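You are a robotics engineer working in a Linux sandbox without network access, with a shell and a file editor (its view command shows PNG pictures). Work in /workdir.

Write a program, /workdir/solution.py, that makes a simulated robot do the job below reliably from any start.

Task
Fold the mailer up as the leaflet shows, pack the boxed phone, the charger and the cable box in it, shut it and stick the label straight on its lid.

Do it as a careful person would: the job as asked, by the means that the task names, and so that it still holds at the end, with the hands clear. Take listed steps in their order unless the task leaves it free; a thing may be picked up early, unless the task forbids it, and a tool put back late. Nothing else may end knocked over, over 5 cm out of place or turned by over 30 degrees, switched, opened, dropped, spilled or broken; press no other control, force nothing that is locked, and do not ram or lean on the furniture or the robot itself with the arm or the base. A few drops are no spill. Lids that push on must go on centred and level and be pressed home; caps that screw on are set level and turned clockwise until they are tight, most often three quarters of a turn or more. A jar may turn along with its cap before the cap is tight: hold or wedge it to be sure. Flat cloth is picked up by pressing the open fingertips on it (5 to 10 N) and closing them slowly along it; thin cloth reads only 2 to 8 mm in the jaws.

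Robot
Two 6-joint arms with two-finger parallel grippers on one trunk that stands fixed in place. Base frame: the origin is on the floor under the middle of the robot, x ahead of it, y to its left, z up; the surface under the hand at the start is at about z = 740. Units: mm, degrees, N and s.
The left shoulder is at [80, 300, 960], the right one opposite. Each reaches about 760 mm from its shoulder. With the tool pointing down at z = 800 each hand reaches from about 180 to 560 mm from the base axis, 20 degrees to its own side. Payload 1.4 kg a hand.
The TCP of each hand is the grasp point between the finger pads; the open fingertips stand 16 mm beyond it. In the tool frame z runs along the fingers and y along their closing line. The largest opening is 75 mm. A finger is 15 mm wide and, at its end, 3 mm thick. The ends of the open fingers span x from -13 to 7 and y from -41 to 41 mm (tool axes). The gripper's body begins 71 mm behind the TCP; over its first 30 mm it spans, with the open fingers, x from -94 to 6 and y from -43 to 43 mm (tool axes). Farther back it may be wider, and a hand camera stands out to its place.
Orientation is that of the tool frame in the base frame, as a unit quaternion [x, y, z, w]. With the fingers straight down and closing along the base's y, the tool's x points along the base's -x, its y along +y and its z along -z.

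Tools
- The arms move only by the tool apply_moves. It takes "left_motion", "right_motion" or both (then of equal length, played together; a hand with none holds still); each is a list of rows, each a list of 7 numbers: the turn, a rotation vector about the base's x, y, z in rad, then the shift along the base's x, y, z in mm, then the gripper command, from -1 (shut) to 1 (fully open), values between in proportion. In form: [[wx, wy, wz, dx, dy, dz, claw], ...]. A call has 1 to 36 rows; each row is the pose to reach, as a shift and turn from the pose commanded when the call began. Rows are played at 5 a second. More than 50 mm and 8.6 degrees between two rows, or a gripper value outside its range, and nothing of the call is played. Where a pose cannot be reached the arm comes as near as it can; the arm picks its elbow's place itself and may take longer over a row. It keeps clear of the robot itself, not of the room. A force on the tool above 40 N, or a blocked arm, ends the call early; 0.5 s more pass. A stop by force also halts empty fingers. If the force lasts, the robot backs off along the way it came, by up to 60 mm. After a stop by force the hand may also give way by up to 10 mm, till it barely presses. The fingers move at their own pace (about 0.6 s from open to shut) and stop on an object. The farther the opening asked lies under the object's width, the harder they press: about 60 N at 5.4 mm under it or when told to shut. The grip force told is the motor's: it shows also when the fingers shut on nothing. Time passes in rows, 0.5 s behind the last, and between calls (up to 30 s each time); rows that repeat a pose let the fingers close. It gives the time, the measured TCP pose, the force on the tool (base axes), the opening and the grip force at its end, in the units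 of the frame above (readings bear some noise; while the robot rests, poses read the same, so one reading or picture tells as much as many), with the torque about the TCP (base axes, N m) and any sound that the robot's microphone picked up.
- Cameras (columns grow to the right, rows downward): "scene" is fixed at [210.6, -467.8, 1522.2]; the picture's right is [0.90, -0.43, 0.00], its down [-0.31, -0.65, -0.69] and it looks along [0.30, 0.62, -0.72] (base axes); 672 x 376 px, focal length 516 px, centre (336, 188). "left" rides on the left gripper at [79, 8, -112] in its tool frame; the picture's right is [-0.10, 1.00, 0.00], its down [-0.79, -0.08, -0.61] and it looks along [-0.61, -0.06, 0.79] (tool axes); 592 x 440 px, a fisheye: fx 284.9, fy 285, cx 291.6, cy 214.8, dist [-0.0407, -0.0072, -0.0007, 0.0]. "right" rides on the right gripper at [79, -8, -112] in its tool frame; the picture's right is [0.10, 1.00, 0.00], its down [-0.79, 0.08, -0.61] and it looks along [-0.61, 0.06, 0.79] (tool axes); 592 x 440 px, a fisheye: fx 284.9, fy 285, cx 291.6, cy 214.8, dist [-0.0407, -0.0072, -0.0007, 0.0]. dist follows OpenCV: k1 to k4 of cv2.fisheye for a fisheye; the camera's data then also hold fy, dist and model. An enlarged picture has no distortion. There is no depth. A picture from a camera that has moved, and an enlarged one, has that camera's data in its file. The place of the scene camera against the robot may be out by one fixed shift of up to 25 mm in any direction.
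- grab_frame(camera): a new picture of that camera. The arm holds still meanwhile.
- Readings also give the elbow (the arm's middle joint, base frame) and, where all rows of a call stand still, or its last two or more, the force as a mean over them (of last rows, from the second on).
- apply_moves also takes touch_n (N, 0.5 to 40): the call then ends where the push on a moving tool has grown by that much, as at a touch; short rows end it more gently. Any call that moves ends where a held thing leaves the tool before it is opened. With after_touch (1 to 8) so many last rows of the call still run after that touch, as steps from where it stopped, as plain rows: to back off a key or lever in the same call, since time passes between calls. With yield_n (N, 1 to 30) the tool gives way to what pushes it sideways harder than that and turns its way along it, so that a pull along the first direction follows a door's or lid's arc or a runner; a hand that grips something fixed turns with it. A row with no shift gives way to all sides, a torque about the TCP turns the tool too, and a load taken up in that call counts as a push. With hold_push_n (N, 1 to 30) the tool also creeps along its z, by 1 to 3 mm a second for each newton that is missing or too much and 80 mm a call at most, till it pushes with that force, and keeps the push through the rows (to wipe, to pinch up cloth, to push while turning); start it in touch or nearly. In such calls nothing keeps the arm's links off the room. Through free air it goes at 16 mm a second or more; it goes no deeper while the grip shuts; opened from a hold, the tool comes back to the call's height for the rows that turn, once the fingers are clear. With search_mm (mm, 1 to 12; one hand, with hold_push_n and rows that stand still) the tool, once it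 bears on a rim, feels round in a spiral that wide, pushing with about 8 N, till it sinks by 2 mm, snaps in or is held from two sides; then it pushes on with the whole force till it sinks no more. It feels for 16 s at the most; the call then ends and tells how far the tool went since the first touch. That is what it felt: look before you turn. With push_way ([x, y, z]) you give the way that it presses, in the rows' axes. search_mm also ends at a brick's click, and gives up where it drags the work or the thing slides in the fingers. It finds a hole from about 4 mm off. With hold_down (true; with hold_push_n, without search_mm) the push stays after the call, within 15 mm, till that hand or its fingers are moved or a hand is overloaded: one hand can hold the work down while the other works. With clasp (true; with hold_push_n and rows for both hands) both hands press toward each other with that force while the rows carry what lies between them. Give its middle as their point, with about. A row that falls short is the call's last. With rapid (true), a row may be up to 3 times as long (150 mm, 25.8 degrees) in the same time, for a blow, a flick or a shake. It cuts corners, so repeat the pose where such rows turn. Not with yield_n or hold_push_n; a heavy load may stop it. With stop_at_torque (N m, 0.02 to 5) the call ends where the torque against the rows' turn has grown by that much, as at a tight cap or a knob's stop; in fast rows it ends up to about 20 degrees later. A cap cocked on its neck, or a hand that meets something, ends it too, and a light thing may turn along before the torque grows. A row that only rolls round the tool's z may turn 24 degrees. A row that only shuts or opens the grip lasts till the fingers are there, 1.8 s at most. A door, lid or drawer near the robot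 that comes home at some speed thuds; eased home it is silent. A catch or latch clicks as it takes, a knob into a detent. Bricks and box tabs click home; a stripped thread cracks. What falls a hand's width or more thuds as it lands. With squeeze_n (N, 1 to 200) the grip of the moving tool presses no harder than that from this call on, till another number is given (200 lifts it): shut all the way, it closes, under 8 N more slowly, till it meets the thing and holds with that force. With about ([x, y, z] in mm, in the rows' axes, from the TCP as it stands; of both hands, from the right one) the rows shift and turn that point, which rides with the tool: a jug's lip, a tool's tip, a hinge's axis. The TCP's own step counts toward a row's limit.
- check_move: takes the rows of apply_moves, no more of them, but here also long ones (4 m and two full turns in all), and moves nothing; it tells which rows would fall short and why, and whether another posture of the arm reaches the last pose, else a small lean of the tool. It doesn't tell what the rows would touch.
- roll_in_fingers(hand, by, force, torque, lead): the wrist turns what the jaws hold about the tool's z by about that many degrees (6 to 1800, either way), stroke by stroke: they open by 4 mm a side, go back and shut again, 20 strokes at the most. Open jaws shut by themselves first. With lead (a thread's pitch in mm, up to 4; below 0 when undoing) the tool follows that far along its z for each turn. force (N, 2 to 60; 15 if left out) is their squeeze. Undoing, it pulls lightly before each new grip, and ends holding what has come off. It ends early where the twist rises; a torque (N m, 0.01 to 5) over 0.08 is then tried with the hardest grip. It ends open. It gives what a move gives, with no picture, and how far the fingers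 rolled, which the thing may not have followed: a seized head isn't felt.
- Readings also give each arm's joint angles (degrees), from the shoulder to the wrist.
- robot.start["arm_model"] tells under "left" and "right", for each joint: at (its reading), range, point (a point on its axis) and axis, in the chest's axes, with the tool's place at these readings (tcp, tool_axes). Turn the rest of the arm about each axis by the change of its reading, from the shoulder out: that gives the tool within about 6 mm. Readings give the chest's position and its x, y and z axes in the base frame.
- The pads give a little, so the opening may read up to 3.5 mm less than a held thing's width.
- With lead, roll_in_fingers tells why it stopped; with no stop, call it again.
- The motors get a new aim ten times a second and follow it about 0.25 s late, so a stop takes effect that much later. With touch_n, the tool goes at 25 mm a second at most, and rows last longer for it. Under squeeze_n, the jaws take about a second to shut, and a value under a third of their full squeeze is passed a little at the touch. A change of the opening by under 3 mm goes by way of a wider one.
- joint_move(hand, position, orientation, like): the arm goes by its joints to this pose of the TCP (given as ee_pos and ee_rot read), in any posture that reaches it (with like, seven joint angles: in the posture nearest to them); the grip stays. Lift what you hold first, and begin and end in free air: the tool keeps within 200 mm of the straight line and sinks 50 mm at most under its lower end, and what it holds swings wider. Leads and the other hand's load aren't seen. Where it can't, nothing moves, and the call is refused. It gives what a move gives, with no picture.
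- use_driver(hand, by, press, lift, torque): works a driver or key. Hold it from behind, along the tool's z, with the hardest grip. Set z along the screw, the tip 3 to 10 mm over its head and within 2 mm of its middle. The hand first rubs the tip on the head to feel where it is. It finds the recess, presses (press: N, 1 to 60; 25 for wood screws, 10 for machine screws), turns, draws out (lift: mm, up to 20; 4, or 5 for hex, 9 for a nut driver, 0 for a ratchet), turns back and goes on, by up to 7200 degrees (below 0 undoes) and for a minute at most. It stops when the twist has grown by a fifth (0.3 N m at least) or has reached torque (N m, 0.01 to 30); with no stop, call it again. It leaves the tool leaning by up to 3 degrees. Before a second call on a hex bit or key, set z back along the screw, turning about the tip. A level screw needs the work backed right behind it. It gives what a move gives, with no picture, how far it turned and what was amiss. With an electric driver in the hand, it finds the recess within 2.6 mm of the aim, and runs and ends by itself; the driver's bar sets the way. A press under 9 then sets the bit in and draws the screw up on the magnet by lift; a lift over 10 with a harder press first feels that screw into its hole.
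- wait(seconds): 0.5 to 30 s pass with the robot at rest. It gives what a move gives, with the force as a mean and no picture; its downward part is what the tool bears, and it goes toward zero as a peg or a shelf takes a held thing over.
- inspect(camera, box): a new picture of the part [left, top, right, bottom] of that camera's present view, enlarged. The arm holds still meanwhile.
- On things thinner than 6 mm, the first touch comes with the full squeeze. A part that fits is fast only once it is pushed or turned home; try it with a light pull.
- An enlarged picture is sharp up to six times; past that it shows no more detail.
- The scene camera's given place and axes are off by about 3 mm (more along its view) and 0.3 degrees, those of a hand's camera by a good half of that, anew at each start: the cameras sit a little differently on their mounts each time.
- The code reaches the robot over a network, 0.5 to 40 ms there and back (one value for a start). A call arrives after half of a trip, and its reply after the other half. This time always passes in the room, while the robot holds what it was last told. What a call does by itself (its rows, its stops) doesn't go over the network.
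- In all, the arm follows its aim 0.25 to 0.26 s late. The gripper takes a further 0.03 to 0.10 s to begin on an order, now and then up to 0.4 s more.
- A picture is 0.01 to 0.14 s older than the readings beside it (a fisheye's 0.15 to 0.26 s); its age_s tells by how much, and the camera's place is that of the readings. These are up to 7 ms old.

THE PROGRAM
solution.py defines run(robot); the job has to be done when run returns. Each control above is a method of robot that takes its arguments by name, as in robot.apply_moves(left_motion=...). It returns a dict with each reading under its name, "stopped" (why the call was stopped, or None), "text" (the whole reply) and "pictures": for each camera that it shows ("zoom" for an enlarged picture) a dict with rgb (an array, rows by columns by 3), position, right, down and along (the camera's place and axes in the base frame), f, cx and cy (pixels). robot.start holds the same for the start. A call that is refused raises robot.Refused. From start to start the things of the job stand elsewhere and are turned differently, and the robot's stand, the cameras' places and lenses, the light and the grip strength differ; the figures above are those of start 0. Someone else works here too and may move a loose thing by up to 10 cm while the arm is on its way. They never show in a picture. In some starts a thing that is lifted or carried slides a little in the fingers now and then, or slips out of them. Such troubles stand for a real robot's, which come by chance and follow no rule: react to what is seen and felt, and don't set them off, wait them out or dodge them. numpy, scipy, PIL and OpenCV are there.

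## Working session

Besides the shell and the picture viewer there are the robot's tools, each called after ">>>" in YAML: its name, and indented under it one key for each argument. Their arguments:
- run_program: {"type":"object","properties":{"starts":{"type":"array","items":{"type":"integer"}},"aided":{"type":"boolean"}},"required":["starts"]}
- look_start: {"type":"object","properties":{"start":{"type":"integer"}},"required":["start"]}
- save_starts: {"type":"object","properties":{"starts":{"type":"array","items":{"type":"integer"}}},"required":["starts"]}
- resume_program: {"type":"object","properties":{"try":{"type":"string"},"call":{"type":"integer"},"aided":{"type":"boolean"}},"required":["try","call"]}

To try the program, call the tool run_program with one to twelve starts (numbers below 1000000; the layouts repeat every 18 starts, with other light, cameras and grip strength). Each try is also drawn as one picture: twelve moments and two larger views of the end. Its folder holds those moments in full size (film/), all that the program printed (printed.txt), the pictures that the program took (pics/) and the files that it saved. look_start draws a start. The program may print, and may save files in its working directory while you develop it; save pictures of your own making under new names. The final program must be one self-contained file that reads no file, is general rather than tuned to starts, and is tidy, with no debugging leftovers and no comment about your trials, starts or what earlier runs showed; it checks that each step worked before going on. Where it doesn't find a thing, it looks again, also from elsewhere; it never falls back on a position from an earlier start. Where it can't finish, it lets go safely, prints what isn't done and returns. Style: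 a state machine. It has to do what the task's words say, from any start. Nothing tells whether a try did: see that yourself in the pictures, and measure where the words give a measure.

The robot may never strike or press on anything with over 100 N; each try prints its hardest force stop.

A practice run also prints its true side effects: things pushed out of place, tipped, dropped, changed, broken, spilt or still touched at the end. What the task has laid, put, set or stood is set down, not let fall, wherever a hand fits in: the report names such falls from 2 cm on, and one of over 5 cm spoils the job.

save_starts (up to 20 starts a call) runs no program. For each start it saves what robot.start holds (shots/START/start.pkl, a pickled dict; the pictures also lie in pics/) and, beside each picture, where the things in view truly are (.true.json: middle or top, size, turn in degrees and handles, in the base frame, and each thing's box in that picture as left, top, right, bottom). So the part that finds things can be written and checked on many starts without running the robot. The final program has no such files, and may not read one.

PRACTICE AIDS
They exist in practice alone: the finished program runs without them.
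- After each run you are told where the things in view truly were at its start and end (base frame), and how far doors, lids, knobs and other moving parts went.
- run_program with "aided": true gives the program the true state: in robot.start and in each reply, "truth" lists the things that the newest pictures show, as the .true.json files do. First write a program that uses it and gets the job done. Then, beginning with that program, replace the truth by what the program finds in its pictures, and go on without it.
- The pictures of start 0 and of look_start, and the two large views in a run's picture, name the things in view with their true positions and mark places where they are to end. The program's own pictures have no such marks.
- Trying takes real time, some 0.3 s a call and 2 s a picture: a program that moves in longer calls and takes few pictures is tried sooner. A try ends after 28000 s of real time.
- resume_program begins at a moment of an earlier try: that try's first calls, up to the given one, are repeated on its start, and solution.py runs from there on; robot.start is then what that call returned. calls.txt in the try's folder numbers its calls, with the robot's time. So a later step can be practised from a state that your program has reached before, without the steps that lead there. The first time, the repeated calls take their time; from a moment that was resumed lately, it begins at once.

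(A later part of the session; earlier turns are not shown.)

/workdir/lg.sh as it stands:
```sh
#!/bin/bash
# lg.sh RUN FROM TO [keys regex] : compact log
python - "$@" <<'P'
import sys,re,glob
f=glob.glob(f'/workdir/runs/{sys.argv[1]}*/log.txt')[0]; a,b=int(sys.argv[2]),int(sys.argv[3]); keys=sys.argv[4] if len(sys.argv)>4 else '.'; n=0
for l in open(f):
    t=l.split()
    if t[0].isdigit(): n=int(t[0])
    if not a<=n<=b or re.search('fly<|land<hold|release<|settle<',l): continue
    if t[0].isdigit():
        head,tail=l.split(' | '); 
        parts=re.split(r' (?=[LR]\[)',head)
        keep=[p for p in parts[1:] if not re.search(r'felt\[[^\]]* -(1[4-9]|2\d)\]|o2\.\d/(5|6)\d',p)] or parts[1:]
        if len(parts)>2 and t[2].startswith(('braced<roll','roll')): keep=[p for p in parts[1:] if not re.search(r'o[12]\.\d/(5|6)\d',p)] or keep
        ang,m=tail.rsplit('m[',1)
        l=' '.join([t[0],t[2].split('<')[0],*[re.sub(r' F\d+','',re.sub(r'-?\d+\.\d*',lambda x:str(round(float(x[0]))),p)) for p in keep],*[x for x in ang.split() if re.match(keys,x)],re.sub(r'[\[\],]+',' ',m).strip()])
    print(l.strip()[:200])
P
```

```bash
cd /workdir; echo == 45; ./lg.sh 097_start45 560 612 'lid|flap' | cut -c1-150; echo == 47 ok; grep -n 'shut\|fold_wing R' runs/097_start{47,41,52,53,37}/out.txt | cut -c1-170
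```

```text
== 45
track 562  108/147 d[0 -3 6]
563 draw_lid L[-1 21 172] e[-5 3 5] felt[2 0 -5] o44/0 flap=81 lid=11 419  63 -91  0
565 back_up L[-1 19 172 ] e[-5 1 4] felt[2 0 -4] o44/0 R[1 78 12] e[-3 0 4] felt[0 1 0] flap=80 lid=12 419  63 -91  0
566 land L[-1 19 172] e[-4 1 4] felt[2 0 -4] o44/0 R[5 66 3] e[1 5 -3] felt[-1 0 -1] flap=80 lid=12 419  62 -91  0
567 land L[-1 18 172] e[-5 0 4] felt[2 0 -4] o44/0 flap=80 lid=12 419  62 -91  0
568 steer L[-1 25 172] e[-4 11 8] felt[2 1 -3] o44/0 flap=85 lid=9 419  62 -91  0
569 steer L[0 25 172] e[-4 11 8] felt[2 1 -4] o44/0 flap=86 lid=9 419  62 -91  0
570 steer L[0 25 171] e[-3 10 7] felt[3 0 -5] o44/0 flap=86 lid=9 419  62 -91  0
571 steer L[0 24 171 ] e[-3 10 7 ] felt[4 0 -6] o44/0 flap=86 lid=9 419  62 -91  0
572 steer L[3 20 166] e[0 5 8] felt[5 2 -8] o44/0 flap=94 lid=10 419  60 -91  0
573 steer L[4 20 165] e[1 6 8] felt[5 2 -8] o44/0 flap=94 lid=10 419  59 -91  0
574 steer L[4 20 165 ] e[1 6 8] felt[5 2 -8] o44/0 flap=94 lid=10 419  59 -91  0
575 steer L[4 23 165] e[1 8 8] felt[4 1 -8] o44/0 flap=96 lid=9 419  59 -91  0
576 steer L[4 25 161] e[1 9 8] felt[4 2 -9] o44/1 flap=106 lid=8 419  59 -91  0
577 steer L[4 26 161] e[1 9 8] felt[4 2 -9] o44/1 flap=106 lid=7 419  59 -91  0
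578 steer L[5 27 160] e[1 10 8] felt[4 1 -8] o44/1 flap=108 lid=7 419  59 -91  0
579 steer L[5 27 160] e[1 11 8] felt[3 0 -8] o44/1 flap=108 lid=7 419  59 -91  0
580 steer L[11 -3 163] e[7 4 23] felt[5 -1 -15] o40/6 R[2 65 -3 ] e[-2 4 0 ] felt[0 1 -15] flap=63 lid=22 419  52 -90  0
581 steer L[8 -21 157] e[4 -14 16] felt[3 2 -15] o40/6 R[2 65 -3 ] e[-2 4 0 ] felt[0 1 -15] flap=47 lid=34 419  52 -90  0
582 steer L[7 -20 157] e[3 -13 16] felt[3 3 -16] o40/5 R[2 65 -3 ] e[-2 4 0 ] felt[0 1 -15] flap=47 lid=34 419  52 -90  0
583 steer L[7 -20 156] e[3 -12 16] felt[2 4 -15] o40/5 R[2 65 -3 ] e[-2 4 0 ] felt[0 1 -15] flap=47 lid=34 419  52 -90  0
584 steer L[5 -47 106] e[3 -33 -12] felt[-1 7 -6] o39/0 flap=113 lid=57 419  52 -90  0
585 steer L[4 -44 106] e[2 -30 -11] felt[-2 10 -4] o38/0 flap=114 lid=57 420  53 -91  0
586 steer L[-2 -36 108] e[-4 -23 -9] felt[-1 11 -3] o38/0 flap=114 lid=57 424  57 -94  1
587 steer L[-3 -25 116 ] e[-5 -11 -1] felt[0 11 -5] o39/0 flap=123 lid=51 425  58 -96  2
588 steer L[3 28 124] e[3 47 22] felt[0 2 -2] o35/0 flap=141 lid=8 425  58 -96  0
589 steer L[2 4 113] e[2 23 11] felt[0 -1 -2] o35/0 flap=140 lid=24 425  58 -96  0
590 steer L[0 -10 107] e[0 8 5] felt[0 -1 -3] o35/0 flap=132 lid=30 425  58 -96  0
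591 steer L[0 -16 104] e[-1 3 2] felt[0 -1 -3] o35/0 flap=128 lid=32 425  58 -96  0
592 steer L[-3 -36 78] e[-4 -12 -11] felt[0 0 1] o35/0 flap=79 lid=28 425  58 -96  0
593 steer L[-2 -29 82] e[-3 -6 -7] felt[0 0 1] o35/0 flap=79 lid=26 425  58 -96  0
594 steer L[-2 -26 86] e[-2 -3 -3] felt[0 0 1] o35/0 flap=78 lid=26 425  58 -96  0
595 steer L[0 -23 88 ] e[0 0 -1] felt[0 0 1] o35/0 flap=78 lid=24 425  58 -96  0
596 steer L[2 -26 77] e[2 0 1] felt[0 0 1] o39/0 flap=79 lid=23 425  58 -96  0
597 steer L[0 -32 70] e[0 -4 -2] felt[0 0 0] o44/0 flap=78 lid=20 425  58 -96  0
598 steer L[0 -32 70] e[0 -5 -2] felt[0 0 1] o44/0 flap=77 lid=20 425  58 -96  0
599 steer L[0 -32 70] e[0 -4 -2] felt[0 1 1] o44/0 flap=77 lid=20 425  58 -96  0
600 steer L[-1 -30 70] e[-1 -3 -1] felt[0 1 1] o44/0 flap=76 lid=20 425  58 -96  0
601 tuck L[1 -67 51] e[0 -6 -8] felt[-1 0 -3] o60/0 lid=20 425  58 -96  0
603 tuck L[2 -65 72] e[2 -4 -2] felt[-1 1 1] o60/0 lid=20 flap=79 425  58 -96  0
604 tuck L[-3 -61 129] e[0 0 0 ] felt[0 0 0] o60/0 flap=62 lid=20 425  58 -96  0
606 withdraw R[62 65 41] e[2 0 -5] felt[0 0 0] flap=68 lid=19 413  56 -97  0
===== look
track 609  319/455 d[-0 -1 5] flap:83!68 lid:93!20 back:91!84 innerL:100!92 topL:80!87
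===== take_label
== 47 ok
runs/097_start47/out.txt:21:fold_wing R: flap=56 lid=-20 wingL=86 wingR=89 back=88 front=86 m-89,384,15 d[1 -1 1]   CK552 t1074 c129
runs/097_start47/out.txt:22:shut: flap=88 lid=91 wingL=89 wingR=89 back=88 front=86 m-91,374,13 d[0 -1 1] wingL:84!89  CK602 t1160 c137
runs/097_start41/out.txt:28:fold_wing R: front=85 back=90 wingL=90 wingR=87 lid=-19 flap=59 m-88,364,-42 d[-1 3 -6] topL:80!93 innerL:100!86  CK653 t1221 c151
runs/097_start41/out.txt:31:shut: front=85 back=91 wingL=90 wingR=89 lid=91 flap=88 m-87,367,10 d[-0 3 -7] topL:80!93 innerL:100!86  CK714 t1354 c185
runs/097_start52/out.txt:24:fold_wing R: front=84 back=88 wingR=22 wingL=90 lid=-22 flap=63 m-89,362,34 d[-1 5 -7]   CK560 t1104 c130
runs/097_start52/out.txt:25:fold_wing R: front=84 back=88 wingR=86 wingL=90 lid=-28 flap=54 m-87,339,33 d[-1 5 -7] flap:65!54  CK585 t1149 c136
runs/097_start52/out.txt:30:shut: front=84 back=91 wingR=89 wingL=90 lid=86 flap=92 m-92,351,-43 d[-1 4 -7] flap:99!92  CK654 t1333 c203
runs/097_start53/out.txt:23:fold_wing R: back=87 wingR=92 lid=-12 flap=53 front=87 wingL=84 m-93,394,-64 d[1 8 5] flap:72!53  CK536 t982 c106
runs/097_start53/out.txt:27:shut: back=91 wingR=91 lid=91 flap=88 front=87 wingL=89 m-90,396,-65 d[1 8 5] wingL:83!89  CK617 t1139 c120
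runs/097_start37/out.txt:27:fold_wing R: wingL=85 lid=-14 wingR=87 flap=55 back=87 front=87 m-90,427,-19 d[-2 3 -8] flap:69!55  CK612 t1294 c280
runs/097_start37/out.txt:28:shut: wingL=89 lid=87 wingR=89 flap=92 back=91 front=85 m-91,418,-20 d[-1 2 -8] flap:86!92  CK655 t1388 c303
```

```bash
cd /workdir; echo == 36; ./lg.sh 097_start36 606 728 'lid|flap' | cut -c1-130 | awk 'NR%2==0 || /=====|track|tuck/' | head -70
```

```text
== 36
track 608  84/134 d[0 4 3]
609 draw_lid R[-4 18 162] e[0 -1 -6] felt[1 0 -1] o44/0 flap=84 lid=22 371  72 -96  0
612 land L[-13 62 4] e[0 1 -2] felt[0 1 0] R[-3 17 161] e[1 -1 -6] felt[1 0 -1] o44/0 flap=85 lid=21 369  72 -96  0
614 steer R[-4 28 167] e[0 14 3] felt[-1 1 0] o44/0 flap=89 lid=14 369  72 -96  0
616 steer R[-6 26 168] e[-1 11 3] felt[-1 -1 0] o44/0 flap=89 lid=14 369  72 -96  0
618 steer R[-6 15 161] e[-1 0 3] felt[0 1 -1] o44/0 flap=95 lid=18 369  72 -96  0
620 steer R[-11 -14 144] e[-7 -6 2] felt[1 -2 -2] o38/2 flap=80 lid=32 369  72 -96  0
622 steer R[-10 -12 143] e[-5 -5 2] felt[2 0 -3] o38/1 flap=79 lid=33 369  72 -96  0
TEXT 624 ['right hand out of reach, approached as far as the arm can: row 3 (row 3: the arm would meet the other arm; short by 6.0
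625 steer R[0 -16 118] e[6 -2 -1] felt[2 2 -5] o38/2 flap=103 lid=45 369  72 -96  0
TEXT 627 ['right hand out of reach, approached as far as the arm can: row 1 (row 1: the arm would meet the other arm; short by 5.0
TEXT 628 ['right hand out of reach, approached as far as the arm can: row 1 (row 1: the arm would meet the other arm; short by 5.0
630 steer L[-13 67 -1] e[0 0 0] felt[0 0 0] R[0 -17 116 ] e[0 0 0] felt[0 0 0] o38/3 flap=107 lid=45 370  72 -96  0
631 let_go R[0 -16 116 ] e[0 0 0] felt[0 0 0] o60/0 flap=97 lid=38 370  72 -96  0
633 let_go L[-13 68 -1] e[0 0 0] felt[0 0 0] flap=66 lid=24 370  72 -96  0
===== look
track 637  282/374 d[0 6 3]
===== shut
track 641  92/111 d[1 5 4]
642 draw_lid L[4 0 162 ] e[0 0 2] felt[0 0 0] o44/0 flap=67 lid=25 370  72 -96  0
646 land R[-1 70 10] e[0 0 0] felt[1 0 1] flap=70 lid=24 367  72 -96  0
648 withdraw L[0 0 221] e[1 2 0] felt[0 0 0] o66/0 flap=66 lid=24 367  72 -96  0
650 withdraw R[40 97 46] e[2 5 -7] felt[-1 0 1] flap=66 lid=24 367  72 -96  0
===== look
track 653  385/462 d[1 5 4]
===== shut
track 656  78/95 d[1 5 5]
659 back_up R[-1 79 8] e[-4 1 -1] felt[1 0 1] flap=68 lid=25 367  72 -96  0
661 land R[5 67 -2] e[1 6 0] felt[-1 -1 -18] flap=68 lid=25 367  72 -96  0
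663 steer L[5 2 152 ] e[1 6 1] felt[0 1 -1] o44/1 flap=89 lid=23 367  72 -96  0
665 steer L[5 0 151] e[1 5 1] felt[0 0 -1] o44/0 flap=89 lid=23 367  72 -96  0
667 steer L[4 2 147] e[0 4 3] felt[0 2 -3] o44/0 flap=100 lid=25 367  72 -96  0
669 steer L[4 0 145] e[1 2 1 ] felt[0 1 -4] o44/1 flap=100 lid=26 367  72 -96  0
671 steer L[3 -2 139] e[0 -3 -1 ] felt[0 3 -3] o44/1 flap=106 lid=31 369  72 -95  0
673 steer L[0 -30 97] e[-1 -7 -5] felt[-1 2 -4] o34/3 flap=103 lid=60 369  73 -95  0
675 steer L[-1 -27 100] e[-2 -4 -2] felt[-1 3 -4] o34/2 flap=106 lid=57 369  73 -96  0
677 steer L[-1 -30 88] e[-2 -2 0] felt[0 4 -3] o34/3 flap=110 lid=64 369  73 -96  0
679 steer L[1 -28 73] e[0 3 2] felt[0 1 -4] o45/4 flap=104 lid=73 369  73 -96  0
680 tuck L[3 -33 69] e[2 28 10] felt[1 -3 -10] o60/2 flap=99 lid=77 369  73 -96  0
TEXT 682 ['left hand out of reach, approached as far as the arm can: row 7 (row 7: the arm would meet the other arm; short by 4.0 
682 tuck L[5 -46 72] e[4 15 -2 ] felt[0 -3 1] o60/1 flap=99 lid=78 356  71 -96  0
TEXT 683 ['left hand out of reach, approached as far as the arm can: row 1 (row 1: the arm would meet the other arm; short by 14.0
683 tuck L[7 -48 72] e[8 13 -57] felt[-1 -10 28] o60/0 flap=99 lid=78 356  71 -96  0
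685 withdraw R[55 83 44] e[2 3 -7] felt[0 -1 1] flap=99 lid=77 356  71 -96  0
===== look
track 688  332/380 d[1 5 3] flap:92!99
===== shut
track 692  125/146 d[1 5 4] flap:92!99
694 let_go L[-19 19 76] e[-4 -2 25] felt[0 0 -1] o75/0 lid=79 flap=98 363  96 -89  0
===== look
track 698  390/436 d[1 5 4]
===== shut
track 701  130/147 d[1 5 3]
702 draw_lid L[-13 28 73] e[-9 -4 23] felt[3 3 -13] o75/0 lid=80 flap=98 363  96 -89  0
705 land R[16 65 4] e[3 4 -2] felt[-1 0 -1] lid=80 flap=97 363  96 -89  0
707 steer L[-14 32 69] e[-10 -14 22] felt[3 6 -13] o75/0 lid=80 flap=97 363  96 -89  0
709 steer L[-12 34 68 ] e[-8 -12 20] felt[4 8 -20] o75/1 R[16 66 -2] e[3 5 1] felt[-1 0 -17] lid=83 flap=94 363  96 -89  0
711 steer L[-11 29 83] e[-7 32 30] felt[6 8 -19] o75/0 R[16 66 -2] e[3 5 1] felt[-1 0 -17] lid=84 flap=94 363  96 -89  0
713 steer L[-10 28 83] e[-6 31 30] felt[7 6 -19] o75/0 R[16 66 -2] e[3 5 1] felt[-1 0 -17] lid=84 flap=94 363  96 -89  0
715 steer L[-10 24 88 ] e[-6 38 34] felt[7 5 -16] o71/0 R[16 66 -2] e[3 5 1] felt[-1 0 -17] lid=84 flap=94 363  96 -89  0
717 steer L[-9 23 88] e[-5 38 34] felt[8 4 -17] o71/0 R[16 66 -2] e[3 5 1] felt[-1 0 -17] lid=84 flap=94 363  96 -89  0
719 tuck L[5 -34 74] e[9 27 14] felt[1 -1 -13] o60/0 lid=84 flap=94 308  80 -87  0
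721 tuck L[-2 -53 78 ] e[2 8 2] felt[0 -1 -1] o60/0 lid=81 flap=96 295  83 -86  0
722 tuck L[-23 -59 127] e[2 2 0] felt[0 0 1] o60/0 lid=81 flap=96 295  83 -86  0
===== look
track 727  278/340 d[0 6 2] flap:85!96
```

```bash
cd /workdir; echo with; grep -l 'draw_lid' runs/*/log.txt | xargs -n1 dirname | xargs -n1 basename | tr '\n' ' '; echo; echo tuck-only; for f in $(grep -l ' tuck<' runs/*/log.txt); do grep -q draw_lid $f || basename $(dirname $f); done | tr '\n' ' '; echo; grep -H '^shut: .*m-' runs/0[789]*/out.txt | sed 's/runs.//; s/.out.txt//' | awk '{o=$1; for(i=2;i<=NF;i++) if($i ~ /^(lid|flap)=|^m-/) o=o" "$i; print o}' | grep -v ^097; sed -n '/def expect/,/def /p' src/d_world.py
```

```text
with
075_start10 078_start10 091_start0 091_start17 091_start5 095_start28 097_start36 097_start37 097_start41 097_start45 097_start47 097_start50 097_start51 097_start52 097_start53 
tuck-only
059_start10 060_start10 076_start10 077_start10 
091_start0:shut: lid=53 flap=58 m-87,360,89
091_start0:shut: lid=54 flap=57 m-88,356,88
091_start0:shut: lid=54 flap=57 m-88,348,88
091_start0:shut: lid=57 flap=57 m-87,342,88
091_start17:shut: flap=59 lid=52 m-91,377,-38
091_start17:shut: flap=59 lid=53 m-90,364,-39
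091_start17:shut: flap=58 lid=53 m-90,359,-39
091_start17:shut: flap=58 lid=53 m-89,351,-40
091_start5:shut: lid=95 flap=84 m-81,368,0
095_start28:shut: lid=91 flap=88 m-86,393,-8
    def expect(self, name, angle, sigma):
        self.reset(self.HINGE[name], angle, sigma)

    def loosen(self, turn_sigma, shift_sigma, bend_sigma=0):
```

```bash
cd /workdir; ./lg.sh 097_start47 553 602 'lid|flap' | cut -c1-120 | head -48
```

```text
track 555  138/179 d[1 -1 0]
556 draw_lid R[27 17 165] e[2 -1 -3] felt[0 0 -3] o44/0 flap=72 lid=26 384  15 -89  0
558 back_up L[9 77 11] e[0 -1 2] felt[0 0 -1] R[27 17 165] e[2 -1 -3] felt[0 0 -2] o44/0 flap=72 lid=26 384  15 -89  0
559 land L[4 61 1] e[-4 0 -6] felt[0 -1 0] R[27 17 165] e[2 -1 -3] felt[0 0 -2] o44/0 flap=72 lid=26 384  15 -89  0
560 land R[27 17 165] e[2 -1 -3] felt[0 0 -2] o44/0 flap=72 lid=26 384  15 -89  0
561 steer R[26 19 165] e[2 5 1] felt[0 2 -1] o44/1 flap=74 lid=26 384  15 -89  0
562 steer R[26 19 165] e[1 4 1] felt[0 2 -1] o44/0 flap=74 lid=26 384  15 -89  0
563 steer R[26 19 165] e[1 4 1] felt[-1 1 -1] o44/0 flap=74 lid=26 384  15 -89  0
564 steer R[26 19 164] e[1 4 0] felt[-1 1 -1] o44/0 flap=74 lid=26 384  15 -89  0
565 steer R[27 30 172] e[2 15 15] felt[-3 3 -4] o44/0 flap=84 lid=18 384  15 -89  0
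566 steer R[27 28 168] e[2 13 11] felt[-3 1 -5] o44/0 flap=91 lid=20 384  15 -89  0
567 steer R[25 26 168] e[0 12 11 ] felt[-4 1 -6] o44/0 flap=90 lid=20 384  16 -88  0
568 steer R[24 22 166] e[-1 7 8] felt[-4 0 -7] o44/0 flap=89 lid=23 385  17 -88  0
569 steer R[22 -12 131] e[-3 -29 -21] felt[-1 3 -3] o44/1 flap=86 lid=49 388  18 -88  0
570 steer R[24 0 143 ] e[-1 -17 -9] felt[-1 4 -3] o44/2 flap=92 lid=41 388  18 -88  0
571 steer R[24 9 150] e[0 -8 -2] felt[-1 4 -3] o44/1 flap=100 lid=36 388  18 -88  0
572 steer R[25 14 151] e[0 -3 -1 ] felt[-1 4 -3] o44/1 flap=106 lid=33 388  18 -88  0
573 steer R[22 -3 139] e[-2 5 -1] felt[-1 1 -3] o38/1 flap=86 lid=41 388  18 -88  0
574 steer R[22 -4 140] e[-2 3 -1] felt[0 1 -3] o38/0 flap=82 lid=41 388  18 -88  0
575 steer R[22 -5 140] e[-2 2 -1] felt[0 1 -3] o38/0 flap=81 lid=42 388  18 -88  0
576 steer R[24 -19 115] e[0 -5 -3] felt[0 3 -2] o41/1 flap=87 lid=55 388  18 -88  0
577 steer R[24 -19 115] e[0 -5 -3] felt[0 3 -2] o41/1 flap=87 lid=55 388  18 -88  0
578 steer R[24 -19 115] e[0 -5 -3] felt[0 3 -1] o41/2 flap=87 lid=55 388  18 -88  0
579 steer R[24 -18 116] e[0 -4 -2] felt[1 4 -1] o41/2 flap=89 lid=55 388  18 -88  0
580 steer R[24 -23 102] e[0 -4 0] felt[0 5 0] o35/2 flap=100 lid=63 388  18 -88  0
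581 steer R[24 -22 103] e[0 -3 0 ] felt[1 5 -1] o35/2 flap=102 lid=63 388  18 -88  0
582 steer R[31 -28 84 ] e[7 -4 -6] felt[0 5 0] o35/2 flap=100 lid=74 388  13 -84  0
583 steer R[31 -28 84] e[7 -3 -6] felt[-1 5 0] o35/2 flap=100 lid=74 388  13 -84  0
584 steer R[31 -26 86 ] e[7 -2 -4] felt[-1 5 0] o35/2 flap=100 lid=74 388  13 -84  1
585 steer R[31 -25 89] e[7 -1 -1 ] felt[-2 5 0] o35/2 flap=100 lid=74 388  13 -84  2
586 steer R[30 -28 75] e[5 -1 -2] felt[-2 4 0] o40/1 flap=100 lid=80 388  13 -84  0
587 steer R[29 -28 74] e[5 -1 -3] felt[-2 4 1] o40/1 flap=100 lid=80 388  14 -84  0
588 steer R[25 -29 75] e[0 -1 -2] felt[-2 4 0] o40/1 flap=100 lid=80 388  16 -87  0
589 steer R[19 -23 75] e[-5 5 2] felt[-1 2 1] o45/2 flap=104 lid=77 388  18 -88  0
590 steer R[19 -23 75] e[-5 4 2] felt[-1 2 1] o45/3 flap=104 lid=77 388  18 -88  0
591 steer R[19 -23 75] e[-5 4 2] felt[-1 2 1] o45/2 flap=104 lid=77 388  18 -88  0
592 steer R[19 -24 74] e[-5 4 2] felt[0 1 1] o45/3 flap=104 lid=77 388  18 -88  0
593 tuck R[22 -48 62] e[-3 13 2] felt[0 -2 -7] o60/0 lid=91 flap=88 374  14 -91  0
595 tuck R[26 -57 72] e[2 4 -3] felt[-1 -1 1] o60/0 flap=88 lid=91 374  13 -91  0
596 tuck R[35 -59 127] e[-1 2 -2] felt[0 0 1] o60/0 lid=91 flap=88 374  13 -91  0
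598 withdraw L[-45 77 46] e[-2 -1 -4] felt[0 0 1] lid=91 flap=88 374  13 -91  0
===== look
track 601  257/309 d[0 -1 1] wingL:84!89
===== take_label
```

```bash
cd /workdir; for r in 091_start5 078_start10 091_start0; do echo == $r; a=$(grep -m1 'draw_lid' runs/$r/log.txt | cut -d' ' -f1); ./lg.sh $r $a $((a+42)) 'lid|flap' | cut -c1-105 | awk '/=====/{exit} {print}' | grep -v 'land\|back_up\|withdraw'; done; ls runs/091_start5 | head -20; ls old | tail
```

```text
== 091_start5
567 draw_lid R[3 18 164] e[1 0 -3] felt[0 0 -2] o44/0 flap=76 lid=25 370  5 -85  0
572 steer R[3 -7 141] e[1 1 0] felt[0 1 -3] o38/0 flap=88 lid=37 368  4 -84  0
573 steer R[4 -17 118] e[0 -3 0] felt[0 3 -4] o40/2 flap=100 lid=49 368  4 -84  0
576 steer R[2 -20 99] e[-3 -1 -3] felt[0 4 -1] o35/2 flap=109 lid=62 373  6 -84  0
576 steer R[2 -20 99] e[-3 -1 -3] felt[0 4 -1] o35/2 flap=109 lid=62 373  6 -84  0
577 steer R[2 -20 98] e[-2 -1 -4] felt[0 3 0] o35/2 flap=110 lid=62 373  6 -84  0
578 steer R[3 -19 99] e[-2 0 -3] felt[1 3 1] o35/2 flap=110 lid=62 373  6 -84  0
579 steer R[3 -19 99] e[-2 0 -3] felt[1 3 2] o35/2 flap=110 lid=62 373  6 -84  0
580 steer R[9 -23 84] e[4 0 -4] felt[0 2 2] o35/3 flap=112 lid=71 374  2 -82  0
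581 steer R[9 -23 85] e[4 1 -4] felt[0 1 3] o35/2 flap=112 lid=71 374  2 -82  0
582 steer R[9 -23 85] e[4 1 -4] felt[0 1 4] o35/1 flap=112 lid=71 374  2 -82  0
583 steer R[8 -23 88] e[3 1 -1] felt[0 1 3] o35/2 flap=112 lid=70 374  2 -81  0
584 steer R[7 -23 82] e[2 4 6 ] felt[-1 1 2] o38/2 flap=113 lid=71 374  2 -82  0
585 steer R[6 -23 81] e[1 4 5] felt[-1 1 0] o38/2 flap=114 lid=72 374  2 -81  0
586 steer R[6 -23 79] e[1 4 2] felt[-1 0 0] o39/3 flap=113 lid=73 374  2 -81  0
587 steer R[6 -24 78] e[0 3 2] felt[-1 0 -1] o39/2 flap=113 lid=73 374  2 -81  0
588 tuck R[2 -47 57] e[-3 14 -2] felt[-1 -2 -7] o60/0 flap=84 lid=95 370  1 -82  0
590 tuck R[6 -61 64] e[2 0 -11] felt[-1 0 5] o60/0 flap=84 lid=95 370  0 -82  0
591 tuck R[11 -59 120] e[1 2 -9] felt[-1 0 4] o60/0 lid=95 flap=84 370  0 -82  0
== 078_start10
360 draw_lid R[13 17 165] e[-1 -1 -3] felt[0 0 -2] o44/0 flap=82 lid=22 395  -11 -87  0
366 steer R[13 -5 143] e[0 3 3] felt[0 1 -4] o38/0 flap=92 lid=33 395  -11 -87  0
367 steer R[14 -14 120] e[0 0 2] felt[0 2 -4] o40/2 flap=108 lid=44 395  -11 -87  0
369 steer R[14 -18 100] e[-2 0 -2] felt[0 4 0] o38/6 flap=120 lid=56 396  -10 -87  0
369 steer R[14 -18 100] e[-2 0 -2] felt[0 4 0] o38/6 flap=120 lid=56 396  -10 -87  0
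370 steer R[14 -22 86] e[-2 2 -4] felt[0 2 2] o33/3 flap=131 lid=67 396  -10 -87  0
371 steer R[14 -21 87] e[-2 3 -3] felt[0 0 3] o38/2 flap=127 lid=64 396  -11 -87  0
372 steer R[14 -19 88] e[-1 5 -2] felt[1 -1 4] o33/3 flap=134 lid=63 396  -11 -87  0
373 steer R[14 -20 89] e[-2 4 -1] felt[1 -2 4] o33/4 flap=135 lid=61 396  -11 -86  0
374 steer R[14 -25 80] e[-1 2 3] felt[1 -1 4] o40/8 flap=125 lid=65 397  -12 -86  0
375 steer R[15 -25 78] e[0 2 1] felt[1 -1 3] o37/4 flap=130 lid=66 396  -12 -86  0
376 tuck R[14 -48 58 ] e[-1 13 -1] felt[-1 0 -6] o60/0 lid=91 flap=88 393  -12 -87  0
378 tuck R[16 -65 65] e[1 -4 -10] felt[0 2 4] o60/0 flap=89 lid=91 392  -12 -87  0
379 tuck R[21 -63 120] e[-1 -2 -9] felt[0 1 5] o60/0 lid=91 flap=89 392  -12 -87  0
== 091_start0
559 draw_lid L[-1 20 166] e[-2 2 -1] felt[0 0 -2] o44/0 flap=71 lid=22 366  90 -86  0
564 steer L[1 -8 140] e[0 -1 0] felt[0 1 -3] o38/0 flap=84 lid=35 366  90 -86  0
565 steer L[-1 -14 118 ] e[0 0 1] felt[0 2 -3] o42/7 flap=101 lid=42 366  90 -86  0
568 steer L[-2 -20 98] e[1 -1 -4] felt[0 3 0] o38/2 flap=116 lid=56 367  90 -86  0
568 steer L[-2 -20 98] e[1 -1 -4] felt[0 3 0] o38/2 flap=116 lid=56 367  90 -86  0
569 steer L[-2 -19 98] e[1 0 -4] felt[0 2 1] o35/2 flap=119 lid=56 367  90 -86  0
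570 steer L[-2 -22 88] e[1 2 -1] felt[0 2 1] o35/2 flap=122 lid=62 367  90 -86  0
571 steer L[-2 -21 78] e[1 6 2] felt[0 1 1] o42/2 flap=122 lid=66 367  90 -86  0
572 steer L[-2 -18 80] e[2 9 3] felt[0 -1 0] o36/9 flap=133 lid=63 367  90 -86  0
573 steer L[-1 -19 78] e[2 8 2 ] felt[0 -3 1] o39/3 flap=129 lid=63 367  90 -86  0
574 steer L[0 -20 78 ] e[3 7 2] felt[0 -4 1] o39/3 flap=129 lid=63 367  90 -86  0
575 tuck L[1 -40 60] e[4 21 1] felt[1 -3 -6] o60/1 lid=85 flap=45 365  89 -86  0
577 tuck L[2 -52 72] e[4 8 -2] felt[0 -1 2] o60/0 flap=57 lid=79 362  89 -86  0
578 tuck L[-4 -59 125] e[1 2 -4] felt[0 0 3] o60/0 flap=57 lid=53 362  89 -86  0
calls.txt
film
film.png
log.txt
out.txt
pics
printed.txt
solution.py
tr_0023.pkl
tr_0031.pkl
tr_0033.pkl
tr_0044.pkl
tr_0060.pkl
tr_0063.pkl
tr_0068.pkl
tr_0086.pkl
tr_0089.pkl
tr_0097.pkl
tr_0100.pkl
tr_0112.pkl
i_shut_backstop.py
src_0710
src_0720
src_0915
src_0930
src_1145
src_1235
src_1400
src_1510
src_1625
```

```bash
cd /workdir; mkdir -p old/src_1740 && cp src/*.py old/src_1740/; grep -n 'TUCK = ' -A1 old/src_1235/i_shut.py | cut -c1-220; sed -n 29,31p runs/097_start41/out.txt | cut -c1-150; sed -n 26,30p runs/097_start52/out.txt | cut -c1-150; sed -n 24,27p runs/097_start53/out.txt | cut -c1-150; sed -n '/def slide/,$p' src/k_move.py; sed -n '/def scan/,/def lock/p' src/d_world.py | head -90; sed -n '/def review/,/def /p' src/f_eyes.py
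```

```text
46:    TUCK = [(90, 70, 0), (107, 78, 0), (122, 90, 0), (133, 106, 5), (143, 119, 19), (152, 121, 28), (160, 116, 30)]
47-
  slide -88,364,-42 for [-89 367  12] -> -90,365,13 #664 d[-0 4 -7] topL:80!93 innerL:100!86
STOPPED 689 stopped in row 4 (right hand): the held thing left the tool; the commanded pose is now the measured one
shut: front=85 back=91 wingL=90 wingR=89 lid=91 flap=88 m-87,367,10 d[-0 3 -7] topL:80!93 innerL:100!86  CK714 t1354 c185
  slide -87,339,33 for [-88 374 -64] -> -87,367,-54 #596 d[-1 3 -7] 
  slide -87,367,-54 for [-88 370 -46] -> -88,364,-42 #607 d[-0 3 -9] 
STOPPED 631 stopped in row 4 (right hand): the held thing left the tool; the commanded pose is now the measured one
STOPPED 636 stopped in row 2 (right hand): the held thing left the tool; the commanded pose is now the measured one
shut: front=84 back=91 wingR=89 wingL=90 lid=86 flap=92 m-92,351,-43 d[-1 4 -7] flap:99!92  CK654 t1333 c203
fold_wing L: back=87 wingR=92 lid=-17 flap=41 front=87 wingL=85 m-92,387,-63 d[-0 8 6]   CK558 t1029 c111
bend_flap: back=87 wingR=92 lid=-16 flap=60 front=87 wingL=85 m-92,401,-63 d[0 8 6]   CK570 t1054 c114
STOPPED 599 stopped in row 3 (right hand): the held thing left the tool; the commanded pose is now the measured one
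shut: back=91 wingR=91 lid=91 flap=88 front=87 wingL=89 m-90,396,-65 d[1 8 5] wingL:83!89  CK617 t1139 c120
    def slide(self, route):
        """Take the mailer along as much of a route as one grip can."""
        rig, world = self.rig, self.world
        turning, parts = (self.carrying_way, self.dragging_way), [part for part in (14, 9, 6, 4, 2) if part < 1.5 * len(route)]
        options = [(40, plan) for plan in turning] + [(PROHIBITIVE, plan) for plan in (*turning, self.shoving_way)]
        for (most, plan), part in itertools.product(options, parts):
            if (way := plan(route[:part])) and way.cost < most:
                break
        else:
            raise Trouble("the mailer cannot be slid from where it is")
        route = route[:part]
        rig.travel(way.hand, way.stops)
        self.eyes.track([rig.view(way.hand)])
        above, first, *stops, clear = way.build()
        down = -self.PRESS * UP
        if first.grip:
            self.land(way.hand, Stop(first.T, first.grip, down))
            leads = [(b.T[:3, 3] - a.T[:3, 3]) / max(gap(a.T, b.T)[0], 0.7 * gap(a.T, b.T)[1]) for a, b in zip([first] + stops, stops)]
            rig.go(way.hand, [sunk(shifted(stop, 6 * lead), down + 0.45 * self.PRESS * lead) for stop, lead in zip(stops, leads)], 60, 2)
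            reached = Stop(world.tool(way.hand), first.grip)
            rig.go(way.hand, [Stop(reached.T, first.grip, down / 2), shifted(reached, 10 * UP)], 40)
        else:
            rig.go(way.hand, [shifted(first, 0, above.grip)], 80)
            rig.follow({way.hand: [first]}, 5)
            if not 1 < rig.arms[way.hand].opening < 6:
                raise Trouble("the fingers have missed the mailer")
            rig.go(way.hand, stops, 90)
            rig.follow({way.hand: [shifted(stops[-1], 0, clear.grip)]}, 3)
        rig.go(way.hand, [clear], 100)
        world.x[30:33] = (world.place[0], *route[-1, 1:]) if plan == self.shoving_way else route[-1]
        self.eyes.review((5, 15))
    def scan(self, views, ranges):
        """Set hinges, parents first, to the angles within their ranges that the pictures support best.
        In doubt, they stay as expected."""
        best = [(0.0, {})]
        for name, (low, high) in ranges.items():
            expected, carried = np.clip(self.angles[name], low, high), PANELS[name]["carries"]
            later = [k for other in ranges if NAMES.index(other) in carried[1:] for k in PANELS[other]["carries"]]
            panels, grown = np.setdiff1d(carried, later), []
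            for (score, shape), angle in itertools.product(best, [expected, *np.arange(low, high + 0.1, 3.0)]):
                shape = {**shape, name: angle}
                grown.append((score + self.support(views, self.frames(**shape), panels, 2.0) - 3 * ramp(abs(angle - expected), 0, 25), shape))
            best = sorted(grown, key=lambda item: -item[0])[:9 if later else 1]
        for name, angle in best[0][1].items():
            self.expect(name, angle, 5)

    def aim(self, view, span):
        """Turn a picture's camera by up to span degrees so that the mailer's outline comes to lie on the card's."""
        pic, centre, _ = self.placed(view)
        _, Q, X, kind = visible_edges(self.frames(), pic["position"])
        Q, X = Q[kind == AGAINST_ROOM][::2], X[kind == AGAINST_ROOM][::2]
        if len(Q) < 10:
            return
        for step, extent in ((1.0, span), (0.4, 1.0)):
            pic = self.pic(view)
            grid = np.arange(-extent, extent + 0.01, step)
            tried = np.array([pic["right"] * a + pic["down"] * b + pic["along"] * c
                              for a in grid for b in grid for c in (-extent / 2, 0, extent / 2)])
            width = np.linalg.norm(Q - pic["position"], axis=1)[:, None] * np.radians(step) * 1.2
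            turns = Rotation.from_rotvec(-np.radians(tried)).as_matrix()
            P = np.einsum("kij,nj->kni", turns, np.concatenate([Q - X * width, Q + X * width]) - centre) + centre
            m = view.sample(project(P.reshape(-1, 3), pic).reshape(len(tried), -1, 2))
            within, beyond = m[:, :len(Q)], m[:, len(Q):]
            score = ((within[..., 2] - beyond[..., 2]) * within[..., 3] * beyond[..., 3]).sum(1)
            view.rest[:3] += tried[np.argmax(score - 0.02 * len(Q) * (np.linalg.norm(tried, axis=1) / span) ** 2)]

    def edge_equations(self, views, reach):
        """For each usable edge point: how the unknowns move it, its offset from the edge found, its weight, its kind."""
        frames, parts = self.frames(), []
        for i, view in enumerate(views):
            pic, centre, by_state = self.placed(view)
            panel, Q, X, kind = visible_edges(frames, pic["position"])
            if not len(Q):
                continue
            t, strength, free, scale = view.edge_strength(pic, Q, X, kind, reach)
            peak = np.zeros(strength.shape, bool)
            peak[:, 1:-1] = (strength[:, 1:-1] >= strength[:, :-2]) & (strength[:, 1:-1] > strength[:, 2:])
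            score = np.minimum(strength, 0.5) * peak * np.exp(-0.72 * (t / reach) ** 2)
            rows, j = np.arange(len(Q)), np.clip(score.argmax(1), 1, len(t) - 2)
            before, at, after = strength[rows, j - 1], strength[rows, j], strength[rows, j + 1]
            offset = t[j] + 0.25 * np.clip((before - after) / np.minimum(before - 2 * at + after, -1e-6), -1, 1)
            weight = np.clip((score[rows, j] > 0) * (at - 0.03) / 0.15, 0, 1) * np.where(kind == AGAINST_ROOM, 1, 0.35)
            G = X * scale[:, None]
            by_camera = -np.hstack([np.radians(cross(Q - centre, G)), G])
            J = np.zeros((len(Q), self.SIZE + 6 * len(views)))
            J[:, :self.SIZE] = by_camera @ by_state
            J[:, self.SIZE + 6 * i:self.SIZE + 6 * i + 6] = by_camera
            J[:, self.MAILER] = np.column_stack([np.radians(cross(Q - frames["base"][:3, 3], G)[:, 2]), G])
            for name, k in self.HINGE.items():
                carried, F = np.isin(panel, PANELS[name]["carries"]), frames[name]
                swing = cross(F[:3, :3] @ PANELS[name]["axis"], Q[carried] - apply(F, PANELS[name]["hinge"]))
                J[carried, k] = np.radians((swing * G[carried]).sum(1))
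            parts.append((J[free], offset[free], weight[free], kind[free]))
        return [np.concatenate(part) for part in zip(*parts)]

    def fit(self, views, reaches=(8, 5, 3, 2, 2), scatter=1.0):
        """Update the state from the mailer's edges in the views. Returns how many edge points it has found and looked
        for; those with card on both sides, which are often too faint, count for little."""
        sigma = np.concatenate([self.HAND_SCATTER * (scatter if v.camera != "scene" else 1e-3) for v in views])
        size = self.SIZE + len(sigma)
        prior = np.zeros((size, size))
        prior[:self.SIZE, :self.SIZE] = np.linalg.inv(self.P)
        prior[self.SIZE:, self.SIZE:] = np.diag(sigma ** -2.0)
        mean = np.concatenate([self.x, np.zeros(len(sigma))])
        A, found, sought = prior, 0, 0
        for reach in reaches:
            equations = self.edge_equations(views, reach)
            if not equations:
                break
            J, offset, weight, kind = equations
            x = np.concatenate([self.x] + [v.rest for v in views])
            step = np.zeros(size)
            for width in (0.7 * reach, 0.4 * reach, 0.3 * reach, max(0.6, 0.2 * reach)):
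                W = weight / (1 + ((offset - J @ step) / width) ** 2) / (1.2 + 0.3 * width) ** 2
                A = J.T @ (J * W[:, None]) + prior
                step = np.linalg.solve(A, J.T @ (W * offset) - prior @ (x - mean))
            x += step
            self.x = x[:self.SIZE]
            for view, rest in zip(views, x[self.SIZE:].reshape(-1, 6)):
                view.rest = rest
            good = (weight > 0.05) & (np.abs(offset - J @ step) < 1.3)
    def review(self, moved=(3, 10), hands=HANDS, **ranges):
        """Look at the whole mailer with a hand's camera and the scene camera."""
        rig, frames = self.rig, self.world.frames()
        middle = apply(self.world.mailer, (0, 60, 40))
        target = np.mean([middle] + [card_cloud(frames, set(NAMES) - set(ranges)).mean(0)] * bool(ranges), 0)
        self.track([self.lookout(target, hands, list(ranges)), rig.close_up(middle, 190)], moved, **ranges)
```

```bash
cd /workdir; cat tt.py | head -30; head -20 src/a_geom.py; sed -n '/def place/,/def /p' src/j_label.py; grep -n 'clock' src/*.py | cut -c1-160; grep -n 'seat_side\|make_side' runs/097_start{41,45}/out.txt | cut -c1-210
```

```text
"""replay recorded tracks: python tt.py RUN_startN call [draw]"""
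from fake import *
import sys
def load(run,n):
    rec=pickle.load(open(f'runs/{run}/tr_{n:04d}.pkl','rb')); f=Fake(0); f.start={**f.start,'arm_model':rec['model']}
    job=Job(Spy(f)); w=job.world; w.x,w.P,w.tip_marks=rec['x'].copy(),rec['P'].copy(),rec['marks']
    [w.lock(e) for e in SIGN if rec['true'].get('inner'+e,0)>95 and rec['true']['outer'+e]>88 and 'outer'+e not in rec['ranges']]
    return job,[unpack_view(d) for d in rec['views']],rec
def off(w,rec):
    m=rec['m']; return f'd[{wrap(w.x[30]-m[3]):.0f} {w.x[31]-m[0]:.0f} {w.x[32]-m[1]:.0f}] '+' '.join(f"{k}:{w.angles[k]:.0f}!{v}" for k,v in rec['true'].items() if abs(v-w.angles[k])>5)
def picture(w,views,scale=1):
    ims=[draw(w.pic(v),w.frames(),scale) for v in views]; h=max(i.shape[0] for i in ims)
    cv2.imwrite('tmp.png',np.hstack([np.pad(i,((0,h-i.shape[0]),(0,0),(0,0))) for i in ims]))
if __name__=='__main__':
    job,views,rec=load(sys.argv[1],int(sys.argv[2])); w=job.world; fit=w.fit
    def f(*a,**k):
        r=fit(*a,**k); print(int(r[0]),int(r[1]),off(w,rec)); picture(w,views); return r
    w.fit=f; print(short(rec['true']),rec['m'],rec['ranges'],rec['moved'])
    try: job.eyes.track(views,rec['moved'],**rec['ranges'])
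    except Trouble as e: print(e)
import collections
import contextlib
import itertools
import re

import cv2
import numpy as np
from scipy.optimize import nnls
from scipy.sparse import csgraph, csr_matrix
from scipy.spatial.transform import Rotation

HANDS = ("left", "right")
OTHER = {"left": "right", "right": "left"}
SIDE = {"left": 1, "right": -1}
SIGN = {"L": -1, "R": 1}
UP = np.array([0.0, 0.0, 1.0])
DOWN = np.diag([-1.0, 1.0, -1.0])


# ---------------------------------------------------------------- geometry
    def place(self, yaw=0):
        """Where the label is to lie: its near end toward the front, unless it is turned."""
        lid = apply(inverse(self.world.mailer), apply(self.world.frames()["lid"], (0, 172, -HALF_CARD)))
        return self.world.mailer @ pose(vec(LABEL_PLACE, 1, lid[2]), yaw_turn(yaw))

    def laying_way(self, hand, pinching):
src/a_geom.py:200:        anticlockwise = (u * np.roll(v, -1) - v * np.roll(u, -1)).sum() > 0
src/a_geom.py:201:        panels[name] = {"parent": parent, "poly": poly if anticlockwise else poly[::-1], "carries": []}
runs/097_start41/out.txt:12:make_side L: the move was stopped in row 16 (left hand): the arm was blocked; the commanded pose is now the measured one
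runs/097_start41/out.txt:13:make_side L: front=88 feL=90 outerL=90 feR=-13 back=88 topL=80 beL=90 beR=-32 innerL=99 innerR=2 lid=-22 flap=10 m-96,381,-84 d[-0 3 -7] feL:83!90 innerL:109!99  CK297 t581 c68
runs/097_start41/out.txt:14:seat_side L: front=88 feL=90 outerL=90 feR=-13 back=88 topL=87 beL=90 beR=-32 innerL=92 lid=-22 flap=11 m-95,380,-74 d[-1 4 -7] feL:83!90 topL:79!87 innerL:110!92  CK312 t610 c71
runs/097_start41/out.txt:15:seat_side L: front=88 feR=-13 back=88 beR=-32 lid=-22 flap=11 m-95,380,-74 d[-1 4 -7] topL:80!93 innerL:100!86  CK323 t634 c72
runs/097_start41/out.txt:16:make_side R: front=89 feR=88 back=88 outerR=66 topR=53 beR=88 innerR=8 lid=-22 flap=11 m-96,381,-68 d[-1 3 -6] feR:83!88 outerR:51!66 topL:80!93 topR:60!53 innerL:100!86 innerR:0!8  
runs/097_start41/out.txt:17:make_side R: front=88 feR=85 back=90 outerR=52 topR=56 beR=89 innerR=32 lid=-22 flap=11 m-96,381,-64 d[-0 3 -6] topL:80!93 innerL:100!86  CK440 t854 c116
runs/097_start41/out.txt:18:make_side R: front=85 back=90 lid=-22 flap=11 m-96,386,-66 d[-0 3 -6] topL:80!93 innerL:100!86  CK474 t913 c119
runs/097_start45/out.txt:14:make_side L: flap=58 lid=-28 beR=-16 back=86 outerR=2 front=87 m-96,406,62 d[0 -2 6] flap:13!58  CK318 t662 c84
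runs/097_start45/out.txt:16:make_side R: flap=49 lid=-27 back=86 front=87 m-86,390,65 d[0 -2 6] flap:15!49  CK410 t851 c123
```

```bash
cd /workdir; export OMP_NUM_THREADS=1; python tt.py 097_start45 609; sed -n '/def track/,/def lookout/p' src/f_eyes.py | head -50; sed -n '/def support/,/def scan/p' src/d_world.py; grep -n 'LABEL_PLACE' src/*.py | cut -c1-200; sed -n '/def take/,/def /p' src/e_rig.py
```

```text
wingR=94 wingL=81 flap=68 lid=20 beL=89 beR=90 back=84 innerL=92 topL=87 outerL=90 outerR=90 topR=80 innerR=99 feL=90 front=87 feR=90 [413, 56, 741, -97, 0] {'lid': (-33, 93), 'flap': (24, 99)} [ 3. 10.]
317 453 d[-0 -1 5] flap:83!68 lid:93!20 back:91!84 innerL:100!92 topL:80!87
    def track(self, views, moved=(1, 3), **ranges):
        """Bring the mailer's place and shape up to date from views. It may have turned and shifted by about moved, and the
        hinges named lie within their ranges. If the views do not fit then, it is sought farther away, or the hand is doubted."""
        world, fits = self.world, []
        x, P = world.x.copy(), world.P.copy()
        for span, turn_span, askew in ((0, 0, 0), (32, 8, 0), (0, 0, 8), (112, 40, 0), (208, 176, 0)):
            if span < min(3 * moved[1] - 20, 100):
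                continue
            world.x, world.P = x.copy(), P.copy()
            for view in views:
                view.rest[:] = 0
                if askew and view.camera in HANDS:
                    world.doubt(view.camera, 6)
                    world.aim(view, askew)
            if span:
                world.x[30:33] = max((self.seek_mailer(view, world.place, span, turn_span) for view in views), key=lambda item: item[1])[0]
            world.loosen(*((2, 6) if span else moved), 1.5)
            world.scan(views, ranges)
            found, sought = world.fit(views)
            fits.append(((found + 10) / (sought + 12) - 0.04 * len(fits), world.x, world.P, [view.rest.copy() for view in views]))
            if fits[-1][0] > 0.6:
                return
        share, world.x, world.P, rests = max(fits, key=lambda fit: fit[0])
        for view, rest in zip(views, rests):
            view.rest = rest
        if share < 0.45:
            world.x, world.P = x, P
            raise Trouble("the mailer is not where or as it should be")

    def blindness(self, posture, other, hinges):
        """How badly the camera of a posture shows the angles of these hinges, past its own gripper and the other one."""
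        T, frames = posture.T[0], self.world.frames()
        eye = apply(T, LENS)
        panel, Q, X, kind = visible_edges(frames, eye, [NAMES.index(name) for name in hinges])
        sight = (Q - eye) / np.linalg.norm(Q - eye, axis=1)[:, None] ** 2
        seen = (units(sight) @ T[:3, :3] @ LENS_AXIS > 0.75) * np.where(kind == AGAINST_ROOM, 1, 0.4)
        for gripper, reach in ((posture, units(sight)[:, None] * np.arange(50, 160, 18)[:, None]), (other, (Q - eye)[:, None] * np.arange(0.3, 1, 0.1)[:, None])):
            seen = seen * (gripper.distance((eye + reach).reshape(-1, 3)).reshape(reach.shape[:2]).min(1) > 8)
        cost = 0
        for name in hinges:
            point, axis = hinge_line(frames, name)
            told = ((cross(axis, Q - point) * X).sum(1) * np.linalg.norm(sight, axis=1)) ** 2 @ (seen * (panel == NAMES.index(name)))
            cost += 0.3 / (told + 0.03)
        return cost

    def lookout(self, target, hands=HANDS, hinges=(), steep=False):
    def support(self, views, frames, panels=None, reach=1.5):
        """How well the pictures show the edges of these panels: above 0 for each point with an edge, below without."""
        total = 0.0
        for view in views:
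            pic = self.pic(view)
            _, Q, X, kind = visible_edges(frames, pic["position"], panels)
            if len(Q):
                _, strength, free, _ = view.edge_strength(pic, Q, X, kind, reach)
                full = np.where(kind == AGAINST_ROOM, 0.3, 0.15)
                total += ((np.minimum(strength.max(1) / full, 1) - 0.35) * np.where(kind == AGAINST_ROOM, 1, 0.6) * free).sum()
        return total

    def scan(self, views, ranges):
src/j_label.py:5:LABEL_PLACE = 20.0                                  # its middle on the lid, along u
src/j_label.py:30:        return self.world.mailer @ pose(vec(LABEL_PLACE, 1, lid[2]), yaw_turn(yaw))
    def take(self, reply):
        for hand, arm in self.arms.items():
            before = arm.q
            arm.read(reply)
            if np.abs(arm.q - before).max() > 0.25:
                self.world.drift(hand, np.linalg.norm(arm.q - before))
        self.heard += " ".join(line for line in reply["text"].splitlines() if "sound" in line or "heard" in line)

    def view(self, camera, pic=None):
```

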